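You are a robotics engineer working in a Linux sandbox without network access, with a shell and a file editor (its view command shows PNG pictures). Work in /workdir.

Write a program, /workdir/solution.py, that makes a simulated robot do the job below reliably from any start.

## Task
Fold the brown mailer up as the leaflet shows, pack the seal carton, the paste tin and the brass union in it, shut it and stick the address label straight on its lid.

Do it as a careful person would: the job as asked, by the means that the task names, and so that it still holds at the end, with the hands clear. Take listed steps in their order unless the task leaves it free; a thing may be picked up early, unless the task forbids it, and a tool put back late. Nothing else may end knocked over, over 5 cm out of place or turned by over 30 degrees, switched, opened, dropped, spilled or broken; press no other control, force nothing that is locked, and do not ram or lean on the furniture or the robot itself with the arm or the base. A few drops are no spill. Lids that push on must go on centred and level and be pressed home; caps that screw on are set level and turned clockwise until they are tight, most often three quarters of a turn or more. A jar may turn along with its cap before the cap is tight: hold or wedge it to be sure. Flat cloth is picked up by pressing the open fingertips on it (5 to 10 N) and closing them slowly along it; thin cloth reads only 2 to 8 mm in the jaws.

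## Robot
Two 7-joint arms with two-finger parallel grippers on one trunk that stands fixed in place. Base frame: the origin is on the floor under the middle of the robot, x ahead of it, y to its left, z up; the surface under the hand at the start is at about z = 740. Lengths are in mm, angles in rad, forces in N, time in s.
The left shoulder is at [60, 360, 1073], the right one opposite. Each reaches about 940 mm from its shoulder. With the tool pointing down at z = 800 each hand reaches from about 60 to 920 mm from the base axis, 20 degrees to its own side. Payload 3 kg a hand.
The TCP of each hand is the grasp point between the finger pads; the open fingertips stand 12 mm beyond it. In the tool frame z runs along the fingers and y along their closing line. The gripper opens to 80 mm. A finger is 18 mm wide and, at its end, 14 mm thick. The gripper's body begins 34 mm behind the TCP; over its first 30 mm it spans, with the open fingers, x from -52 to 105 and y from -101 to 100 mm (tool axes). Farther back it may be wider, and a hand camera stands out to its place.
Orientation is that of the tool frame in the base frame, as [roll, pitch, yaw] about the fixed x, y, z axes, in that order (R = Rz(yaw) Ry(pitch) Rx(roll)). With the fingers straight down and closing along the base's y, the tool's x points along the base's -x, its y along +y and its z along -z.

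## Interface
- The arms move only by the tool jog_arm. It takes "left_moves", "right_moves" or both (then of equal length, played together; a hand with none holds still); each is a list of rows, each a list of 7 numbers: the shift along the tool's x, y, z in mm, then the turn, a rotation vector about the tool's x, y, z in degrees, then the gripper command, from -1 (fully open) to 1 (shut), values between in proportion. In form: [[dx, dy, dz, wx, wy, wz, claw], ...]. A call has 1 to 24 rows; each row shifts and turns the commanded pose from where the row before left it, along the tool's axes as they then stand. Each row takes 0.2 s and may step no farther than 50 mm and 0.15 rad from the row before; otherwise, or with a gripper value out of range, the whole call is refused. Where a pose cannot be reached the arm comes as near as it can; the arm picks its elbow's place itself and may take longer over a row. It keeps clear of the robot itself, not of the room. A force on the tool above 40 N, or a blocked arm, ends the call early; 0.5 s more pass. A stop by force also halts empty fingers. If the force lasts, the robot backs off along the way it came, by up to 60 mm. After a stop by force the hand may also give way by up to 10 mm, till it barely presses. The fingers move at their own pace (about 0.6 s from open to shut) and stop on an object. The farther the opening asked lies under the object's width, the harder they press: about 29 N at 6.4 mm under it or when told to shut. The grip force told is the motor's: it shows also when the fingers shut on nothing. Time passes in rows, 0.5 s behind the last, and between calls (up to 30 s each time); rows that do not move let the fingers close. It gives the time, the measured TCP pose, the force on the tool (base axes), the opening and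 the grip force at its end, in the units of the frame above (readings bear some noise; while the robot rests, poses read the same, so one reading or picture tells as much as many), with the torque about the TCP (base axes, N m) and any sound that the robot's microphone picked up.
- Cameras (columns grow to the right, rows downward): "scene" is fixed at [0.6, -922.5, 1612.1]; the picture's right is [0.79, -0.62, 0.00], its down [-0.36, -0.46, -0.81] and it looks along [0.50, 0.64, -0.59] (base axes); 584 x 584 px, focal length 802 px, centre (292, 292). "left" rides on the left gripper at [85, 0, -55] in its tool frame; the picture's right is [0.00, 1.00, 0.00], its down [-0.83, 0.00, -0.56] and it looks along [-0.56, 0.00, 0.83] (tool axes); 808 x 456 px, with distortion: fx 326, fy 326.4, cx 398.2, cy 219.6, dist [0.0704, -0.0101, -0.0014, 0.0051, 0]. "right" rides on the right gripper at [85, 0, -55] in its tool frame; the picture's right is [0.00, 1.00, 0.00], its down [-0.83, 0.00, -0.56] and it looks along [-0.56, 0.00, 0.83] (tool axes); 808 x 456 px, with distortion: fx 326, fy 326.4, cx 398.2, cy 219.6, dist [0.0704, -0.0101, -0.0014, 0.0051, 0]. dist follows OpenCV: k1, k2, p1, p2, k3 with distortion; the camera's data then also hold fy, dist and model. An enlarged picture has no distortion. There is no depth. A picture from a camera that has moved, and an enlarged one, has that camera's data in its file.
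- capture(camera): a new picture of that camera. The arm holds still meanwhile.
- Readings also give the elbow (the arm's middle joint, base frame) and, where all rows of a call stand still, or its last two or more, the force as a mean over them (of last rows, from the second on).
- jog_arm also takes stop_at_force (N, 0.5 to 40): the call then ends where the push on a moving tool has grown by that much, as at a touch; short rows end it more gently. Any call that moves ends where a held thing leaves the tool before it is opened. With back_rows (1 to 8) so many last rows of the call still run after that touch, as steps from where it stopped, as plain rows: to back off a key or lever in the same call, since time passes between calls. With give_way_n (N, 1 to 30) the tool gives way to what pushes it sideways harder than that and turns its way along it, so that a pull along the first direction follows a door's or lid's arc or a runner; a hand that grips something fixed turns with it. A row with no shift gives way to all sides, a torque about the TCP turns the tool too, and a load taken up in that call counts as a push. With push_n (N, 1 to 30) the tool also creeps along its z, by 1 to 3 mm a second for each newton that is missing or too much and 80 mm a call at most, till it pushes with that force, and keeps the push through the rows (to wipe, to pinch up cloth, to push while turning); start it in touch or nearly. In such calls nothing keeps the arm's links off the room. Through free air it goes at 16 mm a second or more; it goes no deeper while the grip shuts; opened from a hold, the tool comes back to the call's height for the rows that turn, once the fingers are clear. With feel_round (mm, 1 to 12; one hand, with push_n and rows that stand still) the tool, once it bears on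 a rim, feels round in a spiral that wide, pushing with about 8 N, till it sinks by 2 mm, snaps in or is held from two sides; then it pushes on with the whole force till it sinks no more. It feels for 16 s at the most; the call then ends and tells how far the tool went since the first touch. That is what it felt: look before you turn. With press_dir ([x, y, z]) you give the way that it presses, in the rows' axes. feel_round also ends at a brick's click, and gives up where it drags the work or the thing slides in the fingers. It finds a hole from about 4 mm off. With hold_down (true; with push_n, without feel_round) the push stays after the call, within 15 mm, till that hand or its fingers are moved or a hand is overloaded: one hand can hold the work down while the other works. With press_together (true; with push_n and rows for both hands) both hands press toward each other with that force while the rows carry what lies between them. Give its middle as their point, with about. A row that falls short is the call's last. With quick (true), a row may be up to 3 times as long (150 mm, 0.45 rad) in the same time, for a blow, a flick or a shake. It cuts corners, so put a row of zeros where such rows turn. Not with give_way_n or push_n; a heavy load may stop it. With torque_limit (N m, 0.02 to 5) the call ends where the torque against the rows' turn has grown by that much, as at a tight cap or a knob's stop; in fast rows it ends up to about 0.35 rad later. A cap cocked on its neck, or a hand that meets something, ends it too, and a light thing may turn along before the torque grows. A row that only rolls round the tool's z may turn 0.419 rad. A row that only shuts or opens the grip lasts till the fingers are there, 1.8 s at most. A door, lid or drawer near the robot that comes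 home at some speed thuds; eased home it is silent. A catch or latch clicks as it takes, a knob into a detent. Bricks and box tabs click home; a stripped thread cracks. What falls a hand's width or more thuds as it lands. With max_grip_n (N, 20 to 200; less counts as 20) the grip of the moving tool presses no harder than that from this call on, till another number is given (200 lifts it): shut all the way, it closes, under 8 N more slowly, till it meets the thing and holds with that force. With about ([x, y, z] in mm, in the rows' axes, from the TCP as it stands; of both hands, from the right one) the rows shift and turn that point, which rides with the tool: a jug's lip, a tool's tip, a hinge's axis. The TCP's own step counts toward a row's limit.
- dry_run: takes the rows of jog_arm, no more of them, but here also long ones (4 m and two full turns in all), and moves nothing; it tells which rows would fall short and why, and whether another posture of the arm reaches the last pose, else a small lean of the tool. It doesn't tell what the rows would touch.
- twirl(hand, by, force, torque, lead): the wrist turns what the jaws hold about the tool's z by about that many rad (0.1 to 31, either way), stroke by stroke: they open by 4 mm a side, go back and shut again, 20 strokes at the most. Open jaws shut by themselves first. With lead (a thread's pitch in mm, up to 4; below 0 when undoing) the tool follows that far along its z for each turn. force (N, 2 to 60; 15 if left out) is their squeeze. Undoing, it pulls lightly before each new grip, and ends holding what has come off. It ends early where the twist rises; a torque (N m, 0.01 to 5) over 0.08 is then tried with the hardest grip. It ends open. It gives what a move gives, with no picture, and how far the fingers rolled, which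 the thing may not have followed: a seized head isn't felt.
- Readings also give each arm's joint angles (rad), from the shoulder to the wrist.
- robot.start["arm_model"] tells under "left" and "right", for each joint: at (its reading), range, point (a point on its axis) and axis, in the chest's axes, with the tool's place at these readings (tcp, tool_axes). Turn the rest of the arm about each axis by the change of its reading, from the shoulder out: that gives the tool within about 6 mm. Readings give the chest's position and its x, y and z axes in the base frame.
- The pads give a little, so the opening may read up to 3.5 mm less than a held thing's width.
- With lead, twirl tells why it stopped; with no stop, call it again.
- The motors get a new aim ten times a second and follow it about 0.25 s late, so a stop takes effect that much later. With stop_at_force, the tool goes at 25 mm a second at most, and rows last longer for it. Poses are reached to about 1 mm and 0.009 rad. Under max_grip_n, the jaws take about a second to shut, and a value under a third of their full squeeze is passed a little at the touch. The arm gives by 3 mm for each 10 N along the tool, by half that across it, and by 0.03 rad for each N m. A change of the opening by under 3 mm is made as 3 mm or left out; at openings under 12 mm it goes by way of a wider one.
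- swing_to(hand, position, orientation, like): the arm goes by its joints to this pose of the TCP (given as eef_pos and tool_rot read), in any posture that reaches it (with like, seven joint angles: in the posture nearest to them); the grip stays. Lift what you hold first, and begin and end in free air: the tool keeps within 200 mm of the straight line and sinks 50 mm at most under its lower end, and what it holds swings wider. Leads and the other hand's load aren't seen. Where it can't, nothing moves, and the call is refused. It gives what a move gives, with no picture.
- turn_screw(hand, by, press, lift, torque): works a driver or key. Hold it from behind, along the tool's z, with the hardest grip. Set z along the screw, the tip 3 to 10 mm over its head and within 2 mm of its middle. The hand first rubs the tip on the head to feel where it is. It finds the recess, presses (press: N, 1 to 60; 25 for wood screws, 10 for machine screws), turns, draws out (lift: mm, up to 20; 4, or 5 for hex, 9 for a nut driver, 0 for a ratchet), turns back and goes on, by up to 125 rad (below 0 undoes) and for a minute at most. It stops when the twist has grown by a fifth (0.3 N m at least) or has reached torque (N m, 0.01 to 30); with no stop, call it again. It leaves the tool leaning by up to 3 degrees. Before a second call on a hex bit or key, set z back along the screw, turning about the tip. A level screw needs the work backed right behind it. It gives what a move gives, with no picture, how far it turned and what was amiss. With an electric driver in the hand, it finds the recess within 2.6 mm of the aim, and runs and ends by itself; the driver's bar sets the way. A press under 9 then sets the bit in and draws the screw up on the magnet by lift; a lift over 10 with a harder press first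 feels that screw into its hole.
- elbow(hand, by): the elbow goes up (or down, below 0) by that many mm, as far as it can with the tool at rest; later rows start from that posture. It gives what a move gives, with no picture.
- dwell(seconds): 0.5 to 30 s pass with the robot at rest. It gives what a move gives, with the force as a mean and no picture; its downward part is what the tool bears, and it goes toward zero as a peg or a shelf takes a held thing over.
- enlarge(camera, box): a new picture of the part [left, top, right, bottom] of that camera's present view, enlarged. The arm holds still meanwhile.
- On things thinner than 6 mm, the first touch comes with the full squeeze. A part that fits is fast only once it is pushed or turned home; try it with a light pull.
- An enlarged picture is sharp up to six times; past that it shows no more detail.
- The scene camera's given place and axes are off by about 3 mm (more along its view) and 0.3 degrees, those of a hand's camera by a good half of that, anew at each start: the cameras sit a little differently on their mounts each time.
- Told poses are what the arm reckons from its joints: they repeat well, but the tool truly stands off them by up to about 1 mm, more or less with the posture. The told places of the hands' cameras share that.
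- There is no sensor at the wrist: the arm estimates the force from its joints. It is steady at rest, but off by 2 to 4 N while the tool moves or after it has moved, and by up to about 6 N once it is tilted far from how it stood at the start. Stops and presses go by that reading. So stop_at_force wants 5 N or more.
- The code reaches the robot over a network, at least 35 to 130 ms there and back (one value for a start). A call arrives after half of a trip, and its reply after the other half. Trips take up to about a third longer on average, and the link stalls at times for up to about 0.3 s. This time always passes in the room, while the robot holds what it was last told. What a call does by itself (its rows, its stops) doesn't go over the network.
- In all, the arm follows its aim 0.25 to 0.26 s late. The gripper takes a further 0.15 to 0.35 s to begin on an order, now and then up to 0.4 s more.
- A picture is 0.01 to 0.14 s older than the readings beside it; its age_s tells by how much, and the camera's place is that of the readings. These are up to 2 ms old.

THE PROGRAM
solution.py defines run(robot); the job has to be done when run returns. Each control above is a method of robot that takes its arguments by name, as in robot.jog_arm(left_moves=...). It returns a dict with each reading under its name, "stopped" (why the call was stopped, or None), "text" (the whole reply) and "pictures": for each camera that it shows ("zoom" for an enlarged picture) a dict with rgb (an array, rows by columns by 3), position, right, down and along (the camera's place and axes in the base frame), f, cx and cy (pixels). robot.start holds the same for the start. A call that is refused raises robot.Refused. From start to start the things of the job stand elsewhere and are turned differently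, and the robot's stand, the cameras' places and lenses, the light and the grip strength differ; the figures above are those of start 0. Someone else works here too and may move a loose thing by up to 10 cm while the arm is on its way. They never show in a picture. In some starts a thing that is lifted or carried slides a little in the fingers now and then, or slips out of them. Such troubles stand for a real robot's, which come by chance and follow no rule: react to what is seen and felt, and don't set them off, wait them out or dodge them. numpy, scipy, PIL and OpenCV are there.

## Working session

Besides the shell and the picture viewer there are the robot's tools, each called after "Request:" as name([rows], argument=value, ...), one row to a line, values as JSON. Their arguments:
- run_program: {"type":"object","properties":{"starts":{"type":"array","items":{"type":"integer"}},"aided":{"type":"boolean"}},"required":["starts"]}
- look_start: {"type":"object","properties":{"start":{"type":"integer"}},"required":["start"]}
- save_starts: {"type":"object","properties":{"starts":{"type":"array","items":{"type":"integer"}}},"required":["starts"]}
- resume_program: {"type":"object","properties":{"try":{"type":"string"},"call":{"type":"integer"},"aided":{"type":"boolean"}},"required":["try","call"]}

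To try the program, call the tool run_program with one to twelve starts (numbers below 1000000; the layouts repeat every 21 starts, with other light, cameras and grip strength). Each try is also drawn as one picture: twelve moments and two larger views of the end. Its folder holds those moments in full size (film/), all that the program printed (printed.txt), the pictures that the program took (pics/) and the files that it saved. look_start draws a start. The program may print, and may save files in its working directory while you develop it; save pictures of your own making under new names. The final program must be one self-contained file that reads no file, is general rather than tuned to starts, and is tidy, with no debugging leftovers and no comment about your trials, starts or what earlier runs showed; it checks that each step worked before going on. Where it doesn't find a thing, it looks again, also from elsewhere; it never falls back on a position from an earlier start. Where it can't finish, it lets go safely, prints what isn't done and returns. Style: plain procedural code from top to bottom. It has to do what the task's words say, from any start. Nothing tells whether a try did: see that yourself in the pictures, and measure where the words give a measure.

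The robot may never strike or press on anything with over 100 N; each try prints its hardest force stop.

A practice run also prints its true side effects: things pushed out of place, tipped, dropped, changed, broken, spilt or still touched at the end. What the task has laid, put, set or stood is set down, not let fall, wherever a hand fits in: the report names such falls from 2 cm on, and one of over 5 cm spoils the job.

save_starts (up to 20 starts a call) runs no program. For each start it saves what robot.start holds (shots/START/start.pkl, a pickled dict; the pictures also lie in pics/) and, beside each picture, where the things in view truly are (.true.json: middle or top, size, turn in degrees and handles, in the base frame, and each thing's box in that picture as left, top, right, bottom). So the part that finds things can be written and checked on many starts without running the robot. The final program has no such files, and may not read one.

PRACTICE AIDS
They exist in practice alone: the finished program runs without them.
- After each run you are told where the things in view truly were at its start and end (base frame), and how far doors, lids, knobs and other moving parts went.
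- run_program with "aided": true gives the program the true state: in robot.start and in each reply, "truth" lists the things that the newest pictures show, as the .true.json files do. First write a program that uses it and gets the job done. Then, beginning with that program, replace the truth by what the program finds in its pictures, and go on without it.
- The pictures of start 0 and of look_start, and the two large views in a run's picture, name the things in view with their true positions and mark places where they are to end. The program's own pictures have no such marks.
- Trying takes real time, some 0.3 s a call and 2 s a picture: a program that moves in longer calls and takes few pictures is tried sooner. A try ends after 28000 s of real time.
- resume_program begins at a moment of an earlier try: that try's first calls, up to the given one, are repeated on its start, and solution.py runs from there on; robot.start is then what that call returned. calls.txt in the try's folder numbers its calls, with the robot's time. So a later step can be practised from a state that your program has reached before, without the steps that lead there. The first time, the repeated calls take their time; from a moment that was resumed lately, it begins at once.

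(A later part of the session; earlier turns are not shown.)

Request:
run_program(starts=[1022,1023,1024,1026,1027,1028,1008,1020])

```text
start 1022: the program ran to its end; ended at 1289 s after 792 calls; force stops 0; side effects: none; picture: runs/088_start1022/film.png
truly, at the start (base frame, mm): brown mailer middle [542.0, -2.0, 741.0], turned -94.0 degrees; seal carton middle [866.0, 254.0, 748.0], turned -20.0 degrees; brown mailer inside top [546.0, -2.0, 743.0], turned -94.0 degrees; paste tin middle [820.0, 133.0, 748.0], turned -14.0 degrees; brass union middle [622.0, 185.0, 748.0], turned -97.0 degrees; address label middle [736.0, -372.0, 815.0], turned -71.0 degrees; brown mailer right inner wall middle [530.0, -188.0, 741.0], turned to 0.0 degrees (shut 90.0, open 0.0); brown mailer right wall top middle [532.0, -157.0, 741.0], turned to 0.0 degrees (shut 90.0, open 0.0); brown mailer left inner wall middle [554.0, 184.0, 741.0], turned to 0.0 degrees (shut 90.0, open 0.0); brown mailer left wall top middle [552.0, 152.0, 741.0], turned to 0.0 degrees (shut 90.0, open 0.0); brown mailer left front ear middle [468.0, 116.0, 741.0], turned to -0.0 degrees (shut 90.0, open 0.0); brown mailer right outer wall middle [534.0, -124.0, 741.0], turned to -0.0 degrees (shut 90.0, open 0.0); brown mailer left outer wall middle [550.0, 120.0, 741.0], turned to -0.0 degrees (shut 90.0, open 0.0); brown mailer right front ear middle [454.0, -110.0, 741.0], turned to -0.0 degrees (shut 90.0, open 0.0); brown mailer right back ear middle [616.0, -120.0, 741.0], turned to 0.0 degrees (shut 90.0, open 0.0); brown mailer left back ear middle [630.0, 106.0, 741.0], turned to 0.0 degrees (shut 90.0, open 0.0)
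truly, at the end (base frame, mm): address label middle [552.0, 154.0, 799.0], turned -85.0 degrees; brown mailer right wall top middle [565.0, 65.0, 799.0], turned to 92.0 degrees (shut 90.0, open 0.0); brown mailer left wall top middle [550.0, 245.0, 800.0], turned to 87.4 degrees (shut 90.0, open 0.0); brown mailer right outer wall middle [566.0, 62.0, 771.0], turned to 89.5 degrees (shut 90.0, open 0.0); brown mailer left outer wall middle [550.0, 249.0, 771.0], turned to 89.5 degrees (shut 90.0, open 0.0); brown mailer right lid wing middle [566.0, 74.0, 776.0], turned to 91.2 degrees (shut 90.0, open 0.0); brown mailer left lid wing middle [552.0, 236.0, 776.0], turned to 92.4 degrees (shut 90.0, open 0.0); brown mailer right inner wall middle [565.0, 69.0, 771.0], turned to 87.3 degrees (shut 90.0, open 0.0); brown mailer left inner wall middle [550.0, 241.0, 771.0], turned to 91.9 degrees (shut 90.0, open 0.0); brown mailer lid middle [558.0, 155.0, 797.0], turned to 91.5 degrees (shut 90.0, open 0.0); brown mailer back wall middle [610.0, 160.0, 771.0], turned to 91.1 degrees (shut 90.0, open 0.0); brown mailer front wall middle [504.0, 151.0, 770.0], turned to 89.4 degrees (shut 90.0, open 0.0); brown mailer tuck flap middle [507.0, 151.0, 769.0], turned to 88.0 degrees (shut 90.0, open 0.0); label feeder middle [779.0, -357.0, 777.0], turned -71.0 degrees
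truly, parts that move: brown mailer right inner wall turns from 90 (shut) to 0 (open) degrees: 0 at the start, 0 to 110.1 on the way, 87.3 at the end; brown mailer right wall top turns from 90 (shut) to 0 (open) degrees: 0 at the start, -0.2 to 98.9 on the way, 92 at the end; brown mailer left inner wall turns from 90 (shut) to 0 (open) degrees: 0 at the start, 0 to 115.2 on the way, 91.9 at the end; brown mailer left wall top turns from 90 (shut) to 0 (open) degrees: 0 at the start, -0.1 to 99.3 on the way, 87.4 at the end; brown mailer left front ear turns from 90 (shut) to 0 (open) degrees: -0 at the start, -0 to 159.6 on the way, 89.5 at the end; brown mailer right outer wall turns from 90 (shut) to 0 (open) degrees: -0 at the start, -0.6 to 90.6 on the way, 89.5 at the end; brown mailer left outer wall turns from 90 (shut) to 0 (open) degrees: -0 at the start, -0 to 90.5 on the way, 89.5 at the end; brown mailer right front ear turns from 90 (shut) to 0 (open) degrees: -0 at the start, -0 to 161.2 on the way, 89.5 at the end
The mailer is folded, packed, shut and labelled.

start 1023: the program ran to its end; ended at 1029 s after 650 calls; force stops 0; side effects: none; picture: runs/088_start1023/film.png
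truly, at the start (base frame, mm): brown mailer middle [652.0, -99.0, 741.0], turned -1.0 degrees; seal carton middle [858.0, 158.0, 748.0], turned 73.0 degrees; brown mailer inside top [652.0, -95.0, 743.0], turned -1.0 degrees; paste tin middle [510.0, 237.0, 748.0], turned 138.0 degrees; brass union middle [712.0, 218.0, 748.0], turned 166.0 degrees; address label middle [592.0, -377.0, 815.0], turned -62.0 degrees; brown mailer left front ear middle [537.0, -177.0, 741.0], turned to -0.0 degrees (shut 90.0, open 0.0); label feeder middle [632.0, -355.0, 777.0], turned -62.0 degrees; brown mailer tuck flap middle [658.0, 142.0, 741.0], turned to -0.0 degrees (shut 90.0, open 0.0); brown mailer left lid wing middle [553.0, 68.0, 741.0], turned to 0.0 degrees (shut 90.0, open 0.0); brown mailer front wall middle [650.0, -181.0, 741.0], turned to 0.0 degrees (shut 90.0, open 0.0); brown mailer left outer wall middle [529.0, -96.0, 741.0], turned to -0.0 degrees (shut 90.0, open 0.0); brown mailer left wall top middle [497.0, -95.0, 741.0], turned to 0.0 degrees (shut 90.0, open 0.0); brown mailer lid middle [656.0, 64.0, 741.0], turned to -0.0 degrees (shut 90.0, open 0.0); brown mailer left inner wall middle [465.0, -94.0, 741.0], turned to 0.0 degrees (shut 90.0, open 0.0); brown mailer left back ear middle [541.0, -15.0, 741.0], turned to 0.0 degrees (shut 90.0, open 0.0)
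truly, at the end (base frame, mm): brown mailer middle [567.0, 148.0, 741.0], turned -90.0 degrees; seal carton middle [883.0, 432.0, 748.0], turned 73.0 degrees; address label middle [592.0, -377.0, 815.0], turned -62.0 degrees; brown mailer right lid wing middle [621.0, 45.0, 852.0], turned to 0.0 degrees (shut 90.0, open 0.0); brown mailer right wall top middle [567.0, 58.0, 800.0], turned to 90.1 degrees (shut 90.0, open 0.0); brown mailer right outer wall middle [567.0, 55.0, 771.0], turned to 89.5 degrees (shut 90.0, open 0.0); brown mailer left outer wall middle [568.0, 242.0, 771.0], turned to 89.5 degrees (shut 90.0, open 0.0); brown mailer left inner wall middle [568.0, 235.0, 771.0], turned to 91.6 degrees (shut 90.0, open 0.0); label feeder middle [632.0, -355.0, 777.0], turned -62.0 degrees; brown mailer lid middle [621.0, 148.0, 851.0], turned to 0.9 degrees (shut 90.0, open 0.0); brown mailer back wall middle [621.0, 148.0, 771.0], turned to 89.4 degrees (shut 90.0, open 0.0); brown mailer front wall middle [514.0, 148.0, 770.0], turned to 90.1 degrees (shut 90.0, open 0.0)
truly, parts that move: brown mailer left front ear turns from 90 (shut) to 0 (open) degrees: -0 at the start, -0 to 160.2 on the way, 89.5 at the end; brown mailer tuck flap turns from 90 (shut) to 0 (open) degrees: -0 at the start, -0 to 3.2 on the way, 1.1 at the end; brown mailer left lid wing turns from 90 (shut) to 0 (open) degrees: 0 at the start, 0 to 0.5 on the way, 0.4 at the end; brown mailer front wall turns from 90 (shut) to 0 (open) degrees: 0 at the start, 0 to 116.8 on the way, 90.1 at the end; brown mailer left outer wall turns from 90 (shut) to 0 (open) degrees: -0 at the start, -0 to 90.5 on the way, 89.5 at the end; brown mailer left wall top turns from 90 (shut) to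 0 (open) degrees: 0 at the start, -0.1 to 99.3 on the way, 87.6 at the end; brown mailer lid turns from 90 (shut) to 0 (open) degrees: -0 at the start, -0.4 to 10.3 on the way, 0.9 at the end; brown mailer left inner wall turns from 90 (shut) to 0 (open) degrees: 0 at the start, 0 to 118.9 on the way, 91.6 at the end
Stopped at packing the goods: the left hand did not reach its pose. Not done: packing the goods, tucking in the lid, pressing the lid home, sticking on the label, smoothing the label.

start 1024: the program ran to its end; ended at 1440 s after 909 calls; force stops 0; side effects: none; picture: runs/088_start1024/film.png
truly, at the start (base frame, mm): brown mailer middle [594.0, -58.0, 741.0], turned 79.0 degrees; seal carton middle [735.0, 274.0, 748.0], turned -177.0 degrees; brown mailer inside top [590.0, -57.0, 743.0], turned 79.0 degrees; paste tin middle [915.0, 228.0, 748.0], turned -104.0 degrees; brass union middle [623.0, 350.0, 748.0], turned 54.0 degrees; address label middle [636.0, -330.0, 815.0], turned -114.0 degrees; brown mailer left outer wall middle [571.0, -179.0, 741.0], turned to -0.0 degrees (shut 90.0, open 0.0); brown mailer left back ear middle [493.0, -154.0, 741.0], turned to 0.0 degrees (shut 90.0, open 0.0); brown mailer left wall top middle [565.0, -210.0, 741.0], turned to 0.0 degrees (shut 90.0, open 0.0); brown mailer right inner wall middle [629.0, 125.0, 741.0], turned to 0.0 degrees (shut 90.0, open 0.0); brown mailer left inner wall middle [559.0, -242.0, 741.0], turned to 0.0 degrees (shut 90.0, open 0.0); brown mailer left front ear middle [653.0, -185.0, 741.0], turned to -0.0 degrees (shut 90.0, open 0.0); brown mailer back wall middle [513.0, -43.0, 741.0], turned to -0.0 degrees (shut 90.0, open 0.0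); brown mailer right wall top middle [623.0, 94.0, 741.0], turned to 0.0 degrees (shut 90.0, open 0.0); brown mailer right back ear middle [536.0, 68.0, 741.0], turned to 0.0 degrees (shut 90.0, open 0.0); brown mailer front wall middle [675.0, -74.0, 741.0], turned to 0.0 degrees (shut 90.0, open 0.0)
truly, at the end (base frame, mm): address label middle [555.0, 161.0, 799.0], turned -85.0 degrees; brown mailer right wall top middle [567.0, 69.0, 800.0], turned to 89.5 degrees (shut 90.0, open 0.0); brown mailer left wall top middle [552.0, 249.0, 800.0], turned to 89.4 degrees (shut 90.0, open 0.0); brown mailer right outer wall middle [568.0, 66.0, 771.0], turned to 89.5 degrees (shut 90.0, open 0.0); brown mailer left outer wall middle [552.0, 252.0, 771.0], turned to 89.5 degrees (shut 90.0, open 0.0); brown mailer right lid wing middle [567.0, 79.0, 776.0], turned to 93.5 degrees (shut 90.0, open 0.0); brown mailer left lid wing middle [554.0, 239.0, 776.0], turned to 95.4 degrees (shut 90.0, open 0.0); brown mailer right inner wall middle [567.0, 73.0, 771.0], turned to 89.8 degrees (shut 90.0, open 0.0); brown mailer left inner wall middle [552.0, 245.0, 771.0], turned to 89.9 degrees (shut 90.0, open 0.0); brown mailer lid middle [560.0, 159.0, 797.0], turned to 91.5 degrees (shut 90.0, open 0.0); brown mailer back wall middle [612.0, 164.0, 771.0], turned to 91.0 degrees (shut 90.0, open 0.0); brown mailer front wall middle [506.0, 155.0, 770.0], turned to 89.4 degrees (shut 90.0, open 0.0); brown mailer tuck flap middle [509.0, 155.0, 769.0], turned to 88.0 degrees (shut 90.0, open 0.0); label feeder middle [678.0, -349.0, 777.0], turned -114.0 degrees
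truly, parts that move: brown mailer left outer wall turns from 90 (shut) to 0 (open) degrees: -0 at the start, -0 to 90.5 on the way, 89.5 at the end; brown mailer left back ear turns from 90 (shut) to 0 (open) degrees: 0 at the start, -21.4 to 156.1 on the way, 89.5 at the end; brown mailer left wall top turns from 90 (shut) to 0 (open) degrees: 0 at the start, -0.1 to 99.2 on the way, 89.4 at the end; brown mailer right inner wall turns from 90 (shut) to 0 (open) degrees: 0 at the start, 0 to 115.7 on the way, 89.8 at the end; brown mailer left inner wall turns from 90 (shut) to 0 (open) degrees: 0 at the start, 0 to 118.1 on the way, 89.9 at the end; brown mailer left front ear turns from 90 (shut) to 0 (open) degrees: -0 at the start, -0 to 161.2 on the way, 89.5 at the end; brown mailer back wall turns from 90 (shut) to 0 (open) degrees: -0 at the start, -0 to 145.5 on the way, 91 at the end; brown mailer right wall top turns from 90 (shut) to 0 (open) degrees: 0 at the start, -0.2 to 98.7 on the way, 89.5 at the end
The mailer is folded, packed, shut and labelled.

start 1026: the program ran to its end; ended at 83 s after 74 calls; force stops 0; side effects: none; picture: runs/088_start1026/film.png
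truly, at the start (base frame, mm): brown mailer middle [580.0, -98.0, 741.0], turned -85.0 degrees; seal carton middle [827.0, 259.0, 748.0], turned 171.0 degrees; brown mailer inside top [584.0, -97.0, 743.0], turned -85.0 degrees; paste tin middle [876.0, 86.0, 748.0], turned -126.0 degrees; brass union middle [797.0, 135.0, 748.0], turned -3.0 degrees; address label middle [776.0, -385.0, 815.0], turned -104.0 degrees; brown mailer right front ear middle [510.0, -218.0, 741.0], turned to -0.0 degrees (shut 90.0, open 0.0); brown mailer right inner wall middle [597.0, -283.0, 741.0], turned to 0.0 degrees (shut 90.0, open 0.0); brown mailer right wall top middle [594.0, -252.0, 741.0], turned to 0.0 degrees (shut 90.0, open 0.0); brown mailer left inner wall middle [562.0, 88.0, 741.0], turned to 0.0 degrees (shut 90.0, open 0.0); brown mailer right outer wall middle [591.0, -220.0, 741.0], turned to -0.0 degrees (shut 90.0, open 0.0); brown mailer left wall top middle [565.0, 57.0, 741.0], turned to 0.0 degrees (shut 90.0, open 0.0); brown mailer front wall middle [498.0, -105.0, 741.0], turned to 0.0 degrees (shut 90.0, open 0.0); brown mailer right back ear middle [671.0, -203.0, 741.0], turned to 0.0 degrees (shut 90.0, open 0.0); brown mailer left outer wall middle [568.0, 24.0, 741.0], turned to -0.0 degrees (shut 90.0, open 0.0); brown mailer left front ear middle [489.0, 8.0, 741.0], turned to -0.0 degrees (shut 90.0, open 0.0)
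truly, at the end (base frame, mm): brown mailer middle [580.0, -98.0, 741.0], turned -85.0 degrees; seal carton middle [827.0, 259.0, 748.0], turned 171.0 degrees; paste tin middle [889.0, -5.0, 749.0], turned -125.0 degrees; brass union middle [797.0, 135.0, 748.0], turned -3.0 degrees; address label middle [776.0, -385.0, 815.0], turned -104.0 degrees; brown mailer right inner wall middle [597.0, -283.0, 741.0], turned to 0.0 degrees (shut 90.0, open 0.0); brown mailer right wall top middle [594.0, -252.0, 741.0], turned to 0.0 degrees (shut 90.0, open 0.0); brown mailer right outer wall middle [591.0, -220.0, 741.0], turned to -0.0 degrees (shut 90.0, open 0.0); brown mailer right front ear middle [510.0, -218.0, 741.0], turned to -0.0 degrees (shut 90.0, open 0.0); brown mailer right back ear middle [671.0, -203.0, 741.0], turned to 0.0 degrees (shut 90.0, open 0.0); label feeder middle [820.0, -396.0, 777.0], turned -104.0 degrees; brown mailer right lid wing middle [753.0, -185.0, 741.0], turned to 0.0 degrees (shut 90.0, open 0.0); brown mailer front wall middle [498.0, -105.0, 741.0], turned to 0.0 degrees (shut 90.0, open 0.0); brown mailer back wall middle [662.0, -90.0, 741.0], turned to -0.0 degrees (shut 90.0, open 0.0); brown mailer lid middle [743.0, -82.0, 741.0], turned to -0.0 degrees (shut 90.0, open 0.0); brown mailer left inner wall middle [562.0, 88.0, 741.0], turned to 0.0 degrees (shut 90.0, open 0.0)
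truly, parts that move: brown mailer right front ear turns from 90 (shut) to 0 (open) degrees: -0 at the start, -0 to -0 on the way, -0 at the end; brown mailer right inner wall turns from 90 (shut) to 0 (open) degrees: 0 at the start, 0 to 0 on the way, 0 at the end; brown mailer right wall top turns from 90 (shut) to 0 (open) degrees: 0 at the start, 0 to 0 on the way, 0 at the end; brown mailer left inner wall turns from 90 (shut) to 0 (open) degrees: 0 at the start, 0 to 0 on the way, 0 at the end; brown mailer right outer wall turns from 90 (shut) to 0 (open) degrees: -0 at the start, -0 to -0 on the way, -0 at the end; brown mailer left wall top turns from 90 (shut) to 0 (open) degrees: 0 at the start, 0 to 0 on the way, 0 at the end; brown mailer front wall turns from 90 (shut) to 0 (open) degrees: 0 at the start, 0 to 0 on the way, 0 at the end; brown mailer right back ear turns from 90 (shut) to 0 (open) degrees: 0 at the start, 0 to 0 on the way, 0 at the end
Stopped at setting the goods aside: the left hand did not reach its pose. Not done: setting the goods aside, folding up the front and back walls, folding in the ears, locking the side walls, packing the goods, tucking in the lid, pressing the lid home, sticking on the label, smoothing the label.

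start 1027: the program ran to its end; ended at 1259 s after 788 calls; force stops 0; side effects: none; picture: runs/088_start1027/film.png
truly, at the start (base frame, mm): brown mailer middle [598.0, -63.0, 741.0], turned -81.0 degrees; seal carton middle [650.0, 234.0, 748.0], turned -175.0 degrees; brown mailer inside top [602.0, -62.0, 743.0], turned -81.0 degrees; paste tin middle [785.0, 165.0, 748.0], turned 140.0 degrees; brass union middle [723.0, 255.0, 748.0], turned -55.0 degrees; address label middle [727.0, -305.0, 815.0], turned -92.0 degrees; brown mailer right wall top middle [624.0, -216.0, 741.0], turned to 0.0 degrees (shut 90.0, open 0.0); brown mailer right outer wall middle [618.0, -184.0, 741.0], turned to -0.0 degrees (shut 90.0, open 0.0); brown mailer right front ear middle [537.0, -188.0, 741.0], turned to -0.0 degrees (shut 90.0, open 0.0); brown mailer right inner wall middle [629.0, -247.0, 741.0], turned to 0.0 degrees (shut 90.0, open 0.0); brown mailer right back ear middle [697.0, -162.0, 741.0], turned to 0.0 degrees (shut 90.0, open 0.0); brown mailer front wall middle [517.0, -76.0, 741.0], turned to 0.0 degrees (shut 90.0, open 0.0); label feeder middle [773.0, -306.0, 777.0], turned -92.0 degrees; brown mailer left inner wall middle [568.0, 121.0, 741.0], turned to 0.0 degrees (shut 90.0, open 0.0); brown mailer back wall middle [680.0, -50.0, 741.0], turned to -0.0 degrees (shut 90.0, open 0.0); brown mailer right lid wing middle [777.0, -138.0, 741.0], turned to 0.0 degrees (shut 90.0, open 0.0)
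truly, at the end (base frame, mm): address label middle [556.0, 162.0, 799.0], turned -85.0 degrees; brown mailer right wall top middle [568.0, 74.0, 800.0], turned to 88.5 degrees (shut 90.0, open 0.0); brown mailer left wall top middle [554.0, 254.0, 800.0], turned to 87.9 degrees (shut 90.0, open 0.0); brown mailer right outer wall middle [568.0, 71.0, 771.0], turned to 89.5 degrees (shut 90.0, open 0.0); brown mailer right lid wing middle [568.0, 84.0, 776.0], turned to 94.0 degrees (shut 90.0, open 0.0); brown mailer left outer wall middle [553.0, 257.0, 771.0], turned to 89.5 degrees (shut 90.0, open 0.0); brown mailer left lid wing middle [555.0, 245.0, 776.0], turned to 91.7 degrees (shut 90.0, open 0.0); brown mailer right inner wall middle [568.0, 78.0, 771.0], turned to 90.7 degrees (shut 90.0, open 0.0); brown mailer left inner wall middle [554.0, 250.0, 771.0], turned to 91.4 degrees (shut 90.0, open 0.0); brown mailer lid middle [561.0, 164.0, 797.0], turned to 91.5 degrees (shut 90.0, open 0.0); brown mailer back wall middle [614.0, 168.0, 771.0], turned to 91.0 degrees (shut 90.0, open 0.0); brown mailer front wall middle [507.0, 160.0, 770.0], turned to 89.4 degrees (shut 90.0, open 0.0); brown mailer tuck flap middle [510.0, 160.0, 769.0], turned to 88.0 degrees (shut 90.0, open 0.0); label feeder middle [773.0, -306.0, 777.0], turned -92.0 degrees
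truly, parts that move: brown mailer right wall top turns from 90 (shut) to 0 (open) degrees: 0 at the start, -0.1 to 98.9 on the way, 88.5 at the end; brown mailer right outer wall turns from 90 (shut) to 0 (open) degrees: -0 at the start, -0.6 to 90.6 on the way, 89.5 at the end; brown mailer right front ear turns from 90 (shut) to 0 (open) degrees: -0 at the start, -0 to 161.4 on the way, 89.5 at the end; brown mailer right inner wall turns from 90 (shut) to 0 (open) degrees: 0 at the start, 0 to 119.2 on the way, 90.7 at the end; brown mailer right back ear turns from 90 (shut) to 0 (open) degrees: 0 at the start, -19.6 to 159.2 on the way, 89.5 at the end; brown mailer front wall turns from 90 (shut) to 0 (open) degrees: 0 at the start, 0 to 117 on the way, 89.4 at the end; brown mailer left inner wall turns from 90 (shut) to 0 (open) degrees: 0 at the start, -0.2 to 119.6 on the way, 91.4 at the end; brown mailer back wall turns from 90 (shut) to 0 (open) degrees: -0 at the start, -0 to 144.7 on the way, 91 at the end
The mailer is folded, packed, shut and labelled.

start 1028: the program ran to its end; ended at 1307 s after 828 calls; force stops 0; side effects: none; picture: runs/088_start1028/film.png
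truly, at the start (base frame, mm): brown mailer middle [628.0, 85.0, 741.0], turned 152.0 degrees; seal carton middle [824.0, 215.0, 748.0], turned 177.0 degrees; brown mailer inside top [626.0, 82.0, 743.0], turned 152.0 degrees; paste tin middle [721.0, 334.0, 748.0], turned -74.0 degrees; brass union middle [708.0, 478.0, 748.0], turned 25.0 degrees; address label middle [604.0, -299.0, 815.0], turned -69.0 degrees; label feeder middle [647.0, -282.0, 777.0], turned -69.0 degrees; brown mailer left lid wing middle [641.0, -108.0, 741.0], turned to 0.0 degrees (shut 90.0, open 0.0); brown mailer tuck flap middle [514.0, -127.0, 741.0], turned to -0.0 degrees (shut 90.0, open 0.0); brown mailer lid middle [551.0, -59.0, 741.0], turned to -0.0 degrees (shut 90.0, open 0.0); brown mailer left back ear middle [689.0, -40.0, 741.0], turned to 0.0 degrees (shut 90.0, open 0.0); brown mailer back wall middle [589.0, 12.0, 741.0], turned to -0.0 degrees (shut 90.0, open 0.0); brown mailer right lid wing middle [459.0, -11.0, 741.0], turned to 0.0 degrees (shut 90.0, open 0.0); brown mailer left outer wall middle [736.0, 28.0, 741.0], turned to -0.0 degrees (shut 90.0, open 0.0); brown mailer left wall top middle [764.0, 12.0, 741.0], turned to 0.0 degrees (shut 90.0, open 0.0); brown mailer left inner wall middle [792.0, -3.0, 741.0], turned to 0.0 degrees (shut 90.0, open 0.0)
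truly, at the end (base frame, mm): address label middle [553.0, 160.0, 799.0], turned -86.0 degrees; brown mailer right wall top middle [562.0, 73.0, 800.0], turned to 89.7 degrees (shut 90.0, open 0.0); brown mailer left wall top middle [550.0, 253.0, 800.0], turned to 89.9 degrees (shut 90.0, open 0.0); brown mailer right outer wall middle [562.0, 69.0, 771.0], turned to 89.5 degrees (shut 90.0, open 0.0); brown mailer left outer wall middle [550.0, 256.0, 771.0], turned to 89.5 degrees (shut 90.0, open 0.0); brown mailer left lid wing middle [552.0, 244.0, 776.0], turned to 91.7 degrees (shut 90.0, open 0.0); brown mailer right lid wing middle [562.0, 82.0, 776.0], turned to 94.2 degrees (shut 90.0, open 0.0); brown mailer right inner wall middle [562.0, 76.0, 771.0], turned to 89.6 degrees (shut 90.0, open 0.0); brown mailer left inner wall middle [550.0, 249.0, 771.0], turned to 89.4 degrees (shut 90.0, open 0.0); brown mailer lid middle [557.0, 163.0, 797.0], turned to 91.5 degrees (shut 90.0, open 0.0); brown mailer back wall middle [609.0, 166.0, 771.0], turned to 91.0 degrees (shut 90.0, open 0.0); brown mailer front wall middle [502.0, 159.0, 770.0], turned to 89.4 degrees (shut 90.0, open 0.0); brown mailer tuck flap middle [505.0, 159.0, 769.0], turned to 88.0 degrees (shut 90.0, open 0.0); label feeder middle [647.0, -282.0, 777.0], turned -69.0 degrees
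truly, parts that move: brown mailer left lid wing turns from 90 (shut) to 0 (open) degrees: 0 at the start, 0 to 159.8 on the way, 91.7 at the end; brown mailer tuck flap turns from 90 (shut) to 0 (open) degrees: -0 at the start, -0 to 117 on the way, 88 at the end; brown mailer lid turns from 90 (shut) to 0 (open) degrees: -0 at the start, -1.6 to 91.5 on the way, 91.5 at the end; brown mailer left back ear turns from 90 (shut) to 0 (open) degrees: 0 at the start, -21.8 to 161.5 on the way, 89.5 at the end; brown mailer back wall turns from 90 (shut) to 0 (open) degrees: -0 at the start, -0 to 145.6 on the way, 91 at the end; brown mailer right lid wing turns from 90 (shut) to 0 (open) degrees: 0 at the start, 0 to 159.9 on the way, 94.2 at the end; brown mailer left outer wall turns from 90 (shut) to 0 (open) degrees: -0 at the start, -0 to 90.5 on the way, 89.5 at the end; brown mailer left wall top turns from 90 (shut) to 0 (open) degrees: 0 at the start, 0 to 99.3 on the way, 89.9 at the end
The mailer is folded, packed, shut and labelled.

start 1008: the program ran to its end; ended at 1393 s after 884 calls; force stops 0; side effects: none; picture: runs/088_start1008/film.png
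truly, at the start (base frame, mm): brown mailer middle [615.0, 38.0, 741.0], turned 151.0 degrees; seal carton middle [514.0, 244.0, 748.0], turned -179.0 degrees; brown mailer inside top [613.0, 34.0, 743.0], turned 151.0 degrees; paste tin middle [788.0, 240.0, 748.0], turned -9.0 degrees; brass union middle [579.0, 282.0, 748.0], turned -79.0 degrees; address label middle [790.0, -362.0, 815.0], turned -81.0 degrees; brown mailer left lid wing middle [625.0, -156.0, 741.0], turned to 0.0 degrees (shut 90.0, open 0.0); brown mailer right inner wall middle [452.0, 129.0, 741.0], turned to 0.0 degrees (shut 90.0, open 0.0); brown mailer lid middle [535.0, -105.0, 741.0], turned to -0.0 degrees (shut 90.0, open 0.0); brown mailer tuck flap middle [498.0, -173.0, 741.0], turned to -0.0 degrees (shut 90.0, open 0.0); brown mailer right front ear middle [555.0, 164.0, 741.0], turned to -0.0 degrees (shut 90.0, open 0.0); brown mailer right wall top middle [479.0, 113.0, 741.0], turned to 0.0 degrees (shut 90.0, open 0.0); brown mailer left back ear middle [674.0, -88.0, 741.0], turned to 0.0 degrees (shut 90.0, open 0.0); brown mailer back wall middle [574.0, -34.0, 741.0], turned to -0.0 degrees (shut 90.0, open 0.0); brown mailer right outer wall middle [508.0, 97.0, 741.0], turned to -0.0 degrees (shut 90.0, open 0.0); brown mailer right lid wing middle [445.0, -55.0, 741.0], turned to 0.0 degrees (shut 90.0, open 0.0)
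truly, at the end (base frame, mm): address label middle [560.0, 160.0, 799.0], turned -83.0 degrees; brown mailer left wall top middle [550.0, 250.0, 800.0], turned to 87.3 degrees (shut 90.0, open 0.0); brown mailer right wall top middle [573.0, 71.0, 800.0], turned to 89.6 degrees (shut 90.0, open 0.0); brown mailer left outer wall middle [549.0, 254.0, 771.0], turned to 89.5 degrees (shut 90.0, open 0.0); brown mailer left lid wing middle [552.0, 241.0, 776.0], turned to 92.6 degrees (shut 90.0, open 0.0); brown mailer right outer wall middle [573.0, 68.0, 771.0], turned to 89.5 degrees (shut 90.0, open 0.0); brown mailer right lid wing middle [572.0, 80.0, 776.0], turned to 91.8 degrees (shut 90.0, open 0.0); brown mailer left inner wall middle [550.0, 246.0, 771.0], turned to 92.0 degrees (shut 90.0, open 0.0); brown mailer right inner wall middle [572.0, 75.0, 771.0], turned to 89.7 degrees (shut 90.0, open 0.0); brown mailer lid middle [562.0, 161.0, 797.0], turned to 91.5 degrees (shut 90.0, open 0.0); brown mailer back wall middle [614.0, 168.0, 771.0], turned to 91.0 degrees (shut 90.0, open 0.0); brown mailer front wall middle [508.0, 154.0, 770.0], turned to 89.4 degrees (shut 90.0, open 0.0); brown mailer tuck flap middle [511.0, 154.0, 769.0], turned to 88.0 degrees (shut 90.0, open 0.0)
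truly, parts that move: brown mailer left lid wing turns from 90 (shut) to 0 (open) degrees: 0 at the start, 0 to 159.7 on the way, 92.6 at the end; brown mailer right inner wall turns from 90 (shut) to 0 (open) degrees: 0 at the start, -0.5 to 119.7 on the way, 89.7 at the end; brown mailer lid turns from 90 (shut) to 0 (open) degrees: -0 at the start, -2.6 to 91.5 on the way, 91.5 at the end; brown mailer tuck flap turns from 90 (shut) to 0 (open) degrees: -0 at the start, -0 to 119.1 on the way, 88 at the end; brown mailer right front ear turns from 90 (shut) to 0 (open) degrees: -0 at the start, -0 to 158.3 on the way, 89.5 at the end; brown mailer right wall top turns from 90 (shut) to 0 (open) degrees: 0 at the start, -0.4 to 98.6 on the way, 89.6 at the end; brown mailer left back ear turns from 90 (shut) to 0 (open) degrees: 0 at the start, -27.8 to 161.6 on the way, 89.5 at the end; brown mailer back wall turns from 90 (shut) to 0 (open) degrees: -0 at the start, -0 to 147.9 on the way, 91 at the end
The mailer is folded, packed, shut and labelled.

start 1020: the program ran to its end; ended at 115 s after 120 calls; force stops 0; side effects: none; picture: runs/088_start1020/film.png
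truly, at the start (base frame, mm): brown mailer middle [631.0, -132.0, 741.0], turned 96.0 degrees; seal carton middle [495.0, 158.0, 748.0], turned 77.0 degrees; brown mailer inside top [627.0, -133.0, 743.0], turned 96.0 degrees; paste tin middle [661.0, 274.0, 748.0], turned -25.0 degrees; brass union middle [754.0, 260.0, 748.0], turned -170.0 degrees; address label middle [735.0, -439.0, 815.0], turned -68.0 degrees; brown mailer left back ear middle [562.0, -253.0, 741.0], turned to 0.0 degrees (shut 90.0, open 0.0); brown mailer left outer wall middle [644.0, -254.0, 741.0], turned to -0.0 degrees (shut 90.0, open 0.0); brown mailer left wall top middle [647.0, -286.0, 741.0], turned to 0.0 degrees (shut 90.0, open 0.0); brown mailer left inner wall middle [650.0, -318.0, 741.0], turned to 0.0 degrees (shut 90.0, open 0.0); brown mailer left lid wing middle [479.0, -252.0, 741.0], turned to 0.0 degrees (shut 90.0, open 0.0); brown mailer back wall middle [549.0, -141.0, 741.0], turned to -0.0 degrees (shut 90.0, open 0.0); brown mailer left front ear middle [724.0, -237.0, 741.0], turned to -0.0 degrees (shut 90.0, open 0.0); brown mailer right inner wall middle [612.0, 53.0, 741.0], turned to 0.0 degrees (shut 90.0, open 0.0); brown mailer lid middle [469.0, -149.0, 741.0], turned to -0.0 degrees (shut 90.0, open 0.0); brown mailer right wall top middle [615.0, 22.0, 741.0], turned to 0.0 degrees (shut 90.0, open 0.0)
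truly, at the end (base frame, mm): brown mailer middle [631.0, -132.0, 741.0], turned 96.0 degrees; seal carton middle [495.0, 158.0, 748.0], turned 77.0 degrees; brown mailer inside top [627.0, -133.0, 743.0], turned 96.0 degrees; paste tin middle [661.0, 274.0, 748.0], turned -25.0 degrees; brass union middle [754.0, 260.0, 748.0], turned -170.0 degrees; address label middle [735.0, -439.0, 815.0], turned -68.0 degrees; brown mailer left inner wall middle [650.0, -318.0, 741.0], turned to 0.0 degrees (shut 90.0, open 0.0); label feeder middle [777.0, -422.0, 777.0], turned -68.0 degrees; brown mailer left wall top middle [647.0, -286.0, 741.0], turned to 0.0 degrees (shut 90.0, open 0.0); brown mailer left outer wall middle [644.0, -254.0, 741.0], turned to -0.0 degrees (shut 90.0, open 0.0); brown mailer left back ear middle [562.0, -253.0, 741.0], turned to 0.0 degrees (shut 90.0, open 0.0); brown mailer left front ear middle [724.0, -237.0, 741.0], turned to -0.0 degrees (shut 90.0, open 0.0); brown mailer left lid wing middle [479.0, -252.0, 741.0], turned to 0.0 degrees (shut 90.0, open 0.0); brown mailer back wall middle [549.0, -141.0, 741.0], turned to -0.0 degrees (shut 90.0, open 0.0); brown mailer front wall middle [713.0, -124.0, 741.0], turned to 0.0 degrees (shut 90.0, open 0.0); brown mailer lid middle [469.0, -149.0, 741.0], turned to -0.0 degrees (shut 90.0, open 0.0)
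truly, parts that move: brown mailer left back ear turns from 90 (shut) to 0 (open) degrees: 0 at the start, 0 to 0 on the way, 0 at the end; brown mailer left outer wall turns from 90 (shut) to 0 (open) degrees: -0 at the start, -0 to -0 on the way, -0 at the end; brown mailer left wall top turns from 90 (shut) to 0 (open) degrees: 0 at the start, 0 to 0 on the way, 0 at the end; brown mailer left inner wall turns from 90 (shut) to 0 (open) degrees: 0 at the start, 0 to 0 on the way, 0 at the end; brown mailer left lid wing turns from 90 (shut) to 0 (open) degrees: 0 at the start, 0 to 0 on the way, 0 at the end; brown mailer back wall turns from 90 (shut) to 0 (open) degrees: -0 at the start, -0 to -0 on the way, -0 at the end; brown mailer left front ear turns from 90 (shut) to 0 (open) degrees: -0 at the start, -0 to -0 on the way, -0 at the end; brown mailer right inner wall turns from 90 (shut) to 0 (open) degrees: 0 at the start, 0 to 0 on the way, 0 at the end
Stopped at setting the goods aside: the goods could not be cleared from the blank's way. Not done: setting the goods aside, folding up the front and back walls, folding in the ears, locking the side walls, packing the goods, tucking in the lid, pressing the lid home, sticking on the label, smoothing the label.
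```

```bash
cd /workdir; for r in 1020 1026; do echo "== $r"; cat runs/088_start$r/calls.txt | awk '{printf "%s %s %s|", $1,$2,substr($4,1,3)}'; echo; done; tail -50 runs/088_start1023/calls.txt | awk '{printf "%s %s %s|", $1,$2,substr($4,1,3)}'; ls runs/088_start1020/pics | head -60 | tr '\n' ' '; cat runs/088_start1020/pics/$(ls runs/088_start1020/pics | grep json | tail -1)
```

```text
== 1020
1 1.3 jog|2 2.7 jog|3 3.5 jog|4 3.6 cap|5 4.5 jog|6 5.7 jog|7 6.5 jog|8 6.6 cap|9 7.5 jog|10 8.4 jog|11 9.2 jog|12 9.3 cap|13 10.2 jog|14 11.0 jog|15 11.8 jog|16 11.9 cap|17 12.8 jog|18 12.9 cap|19 13.8 jog|20 13.9 cap|21 17.0 jog|22 19.4 jog|23 21.2 jog|24 22.0 jog|25 22.1 cap|26 23.6 jog|27 25.0 jog|28 26.6 jog|29 27.6 jog|30 28.4 jog|31 28.6 cap|32 30.3 jog|33 31.1 jog|34 31.2 cap|35 32.2 jog|36 33.6 jog|37 35.2 jog|38 36.2 jog|39 37.0 jog|40 37.1 cap|41 39.0 jog|42 39.8 jog|43 39.9 cap|44 40.9 jog|45 42.3 jog|46 43.9 jog|47 44.9 jog|48 45.7 jog|49 45.8 cap|50 47.6 jog|51 48.4 jog|52 48.5 cap|53 49.5 jog|54 50.9 jog|55 52.5 jog|56 53.5 jog|57 54.3 jog|58 54.4 cap|59 56.2 jog|60 57.0 jog|61 57.1 cap|62 58.0 jog|63 59.5 jog|64 61.0 jog|65 62.1 jog|66 62.9 jog|67 63.0 cap|68 64.7 jog|69 65.6 jog|70 65.7 cap|71 66.7 jog|72 68.1 jog|73 69.7 jog|74 70.8 jog|75 71.6 jog|76 71.7 cap|77 73.4 jog|78 74.2 jog|79 74.3 cap|80 75.3 jog|81 76.7 jog|82 78.3 jog|83 79.3 jog|84 80.1 jog|85 80.2 cap|86 81.9 jog|87 82.7 jog|88 82.8 cap|89 83.8 jog|90 85.2 jog|91 86.8 jog|92 87.8 jog|93 88.6 jog|94 88.7 cap|95 90.7 jog|96 91.5 jog|97 91.6 cap|98 92.5 jog|99 93.9 jog|100 95.5 jog|101 96.5 jog|102 97.4 jog|103 97.5 cap|104 99.2 jog|105 100.0 jog|106 100.1 cap|107 101.1 jog|108 102.5 jog|109 104.1 jog|110 105.1 jog|111 105.9 jog|112 106.0 cap|113 107.0 jog|114 109.6 jog|115 110.4 jog|116 111.3 jog|117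 112.1 jog|118 112.9 jog|119 113.8 jog|120 114.6 jog|
== 1026
1 1.3 jog|2 2.7 jog|3 3.4 jog|4 3.5 cap|5 4.4 jog|6 5.4 jog|7 6.2 jog|8 6.2 cap|9 7.1 jog|10 7.9 jog|11 8.7 jog|12 8.7 cap|13 9.6 jog|14 10.3 jog|15 11.1 jog|16 11.2 cap|17 12.1 jog|18 12.2 cap|19 13.0 jog|20 13.1 cap|21 14.3 jog|22 15.9 jog|23 16.6 jog|24 16.7 cap|25 17.6 jog|26 19.1 jog|27 19.9 jog|28 20.0 cap|29 25.2 jog|30 26.9 jog|31 29.3 jog|32 30.1 jog|33 30.2 cap|34 31.6 jog|35 33.2 jog|36 35.9 jog|37 37.9 jog|38 39.7 jog|39 41.1 jog|40 41.9 jog|41 42.0 cap|42 44.1 jog|43 45.5 jog|44 46.9 jog|45 47.7 jog|46 51.9 jog|47 52.6 jog|48 53.4 jog|49 55.0 jog|50 55.7 jog|51 56.5 jog|52 57.3 jog|53 58.1 jog|54 58.9 jog|55 62.0 jog|56 62.8 jog|57 62.9 cap|58 64.1 jog|59 65.5 jog|60 66.8 jog|61 68.4 jog|62 69.2 jog|63 69.3 cap|64 71.2 jog|65 72.6 jog|66 73.9 jog|67 74.6 jog|68 78.2 jog|69 79.0 jog|70 79.7 jog|71 80.5 jog|72 81.3 jog|73 82.1 jog|74 82.8 jog|
601 961.2 jog|602 962.7 jog|603 964.7 jog|604 967.5 jog|605 968.6 jog|606 969.6 jog|607 970.4 jog|608 972.0 jog|609 973.8 jog|610 975.3 jog|611 976.3 jog|612 979.3 jog|613 980.1 jog|614 980.1 cap|615 984.1 jog|616 985.9 jog|617 987.9 jog|618 990.6 jog|619 991.8 jog|620 992.6 jog|621 993.4 jog|622 995.0 jog|623 996.7 jog|624 998.3 jog|625 999.3 jog|626 1002.4 jog|627 1003.1 jog|628 1003.2 cap|629 1004.5 jog|630 1005.2 jog|631 1006.0 jog|632 1006.1 cap|633 1007.5 jog|634 1009.9 jog|635 1011.8 swi|636 1014.5 jog|637 1015.3 jog|638 1015.4 cap|639 1016.5 jog|640 1017.9 jog|641 1020.0 jog|642 1020.8 jog|643 1021.6 jog|644 1024.1 jog|645 1024.9 jog|646 1025.7 jog|647 1026.5 jog|648 1027.2 jog|649 1028.0 jog|650 1028.8 jog|000_left.json 000_left.png 000_right.json 000_right.png 000_scene.json 000_scene.png 004_right.json 004_right.png 009_left.json 009_left.png 013_right.json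 013_right.png 018_left.json 018_left.png 020_right.json 020_right.png 022_left.json 022_left.png 029_left.json 029_left.png 036_left.json 036_left.png 039_left.json 039_left.png 046_left.json 046_left.png 050_left.json 050_left.png 057_left.json 057_left.png 060_left.json 060_left.png 067_left.json 067_left.png 071_left.json 071_left.png 078_left.json 078_left.png 081_left.json 081_left.png 088_left.json 088_left.png 092_left.json 092_left.png 099_left.json 099_left.png 102_left.json 102_left.png 109_left.json 109_left.png 113_left.json 113_left.png 120_left.json 120_left.png 123_left.json 123_left.png 130_left.json 130_left.png {"position": [370.4, 159.3, 1094.9], "right": [0.0, 1.0, -0.0062], "down": [0.8255, 0.0035, 0.5644], "along": [0.5644, -0.0051, -0.8255], "f": 326.0, "cx": 398.2, "cy": 219.6, "fy": 326.4, "dist": [0.0704, -0.0101, -0.0014, 0.0051, 0], "model": "radial", "age_s": 0.019}
```

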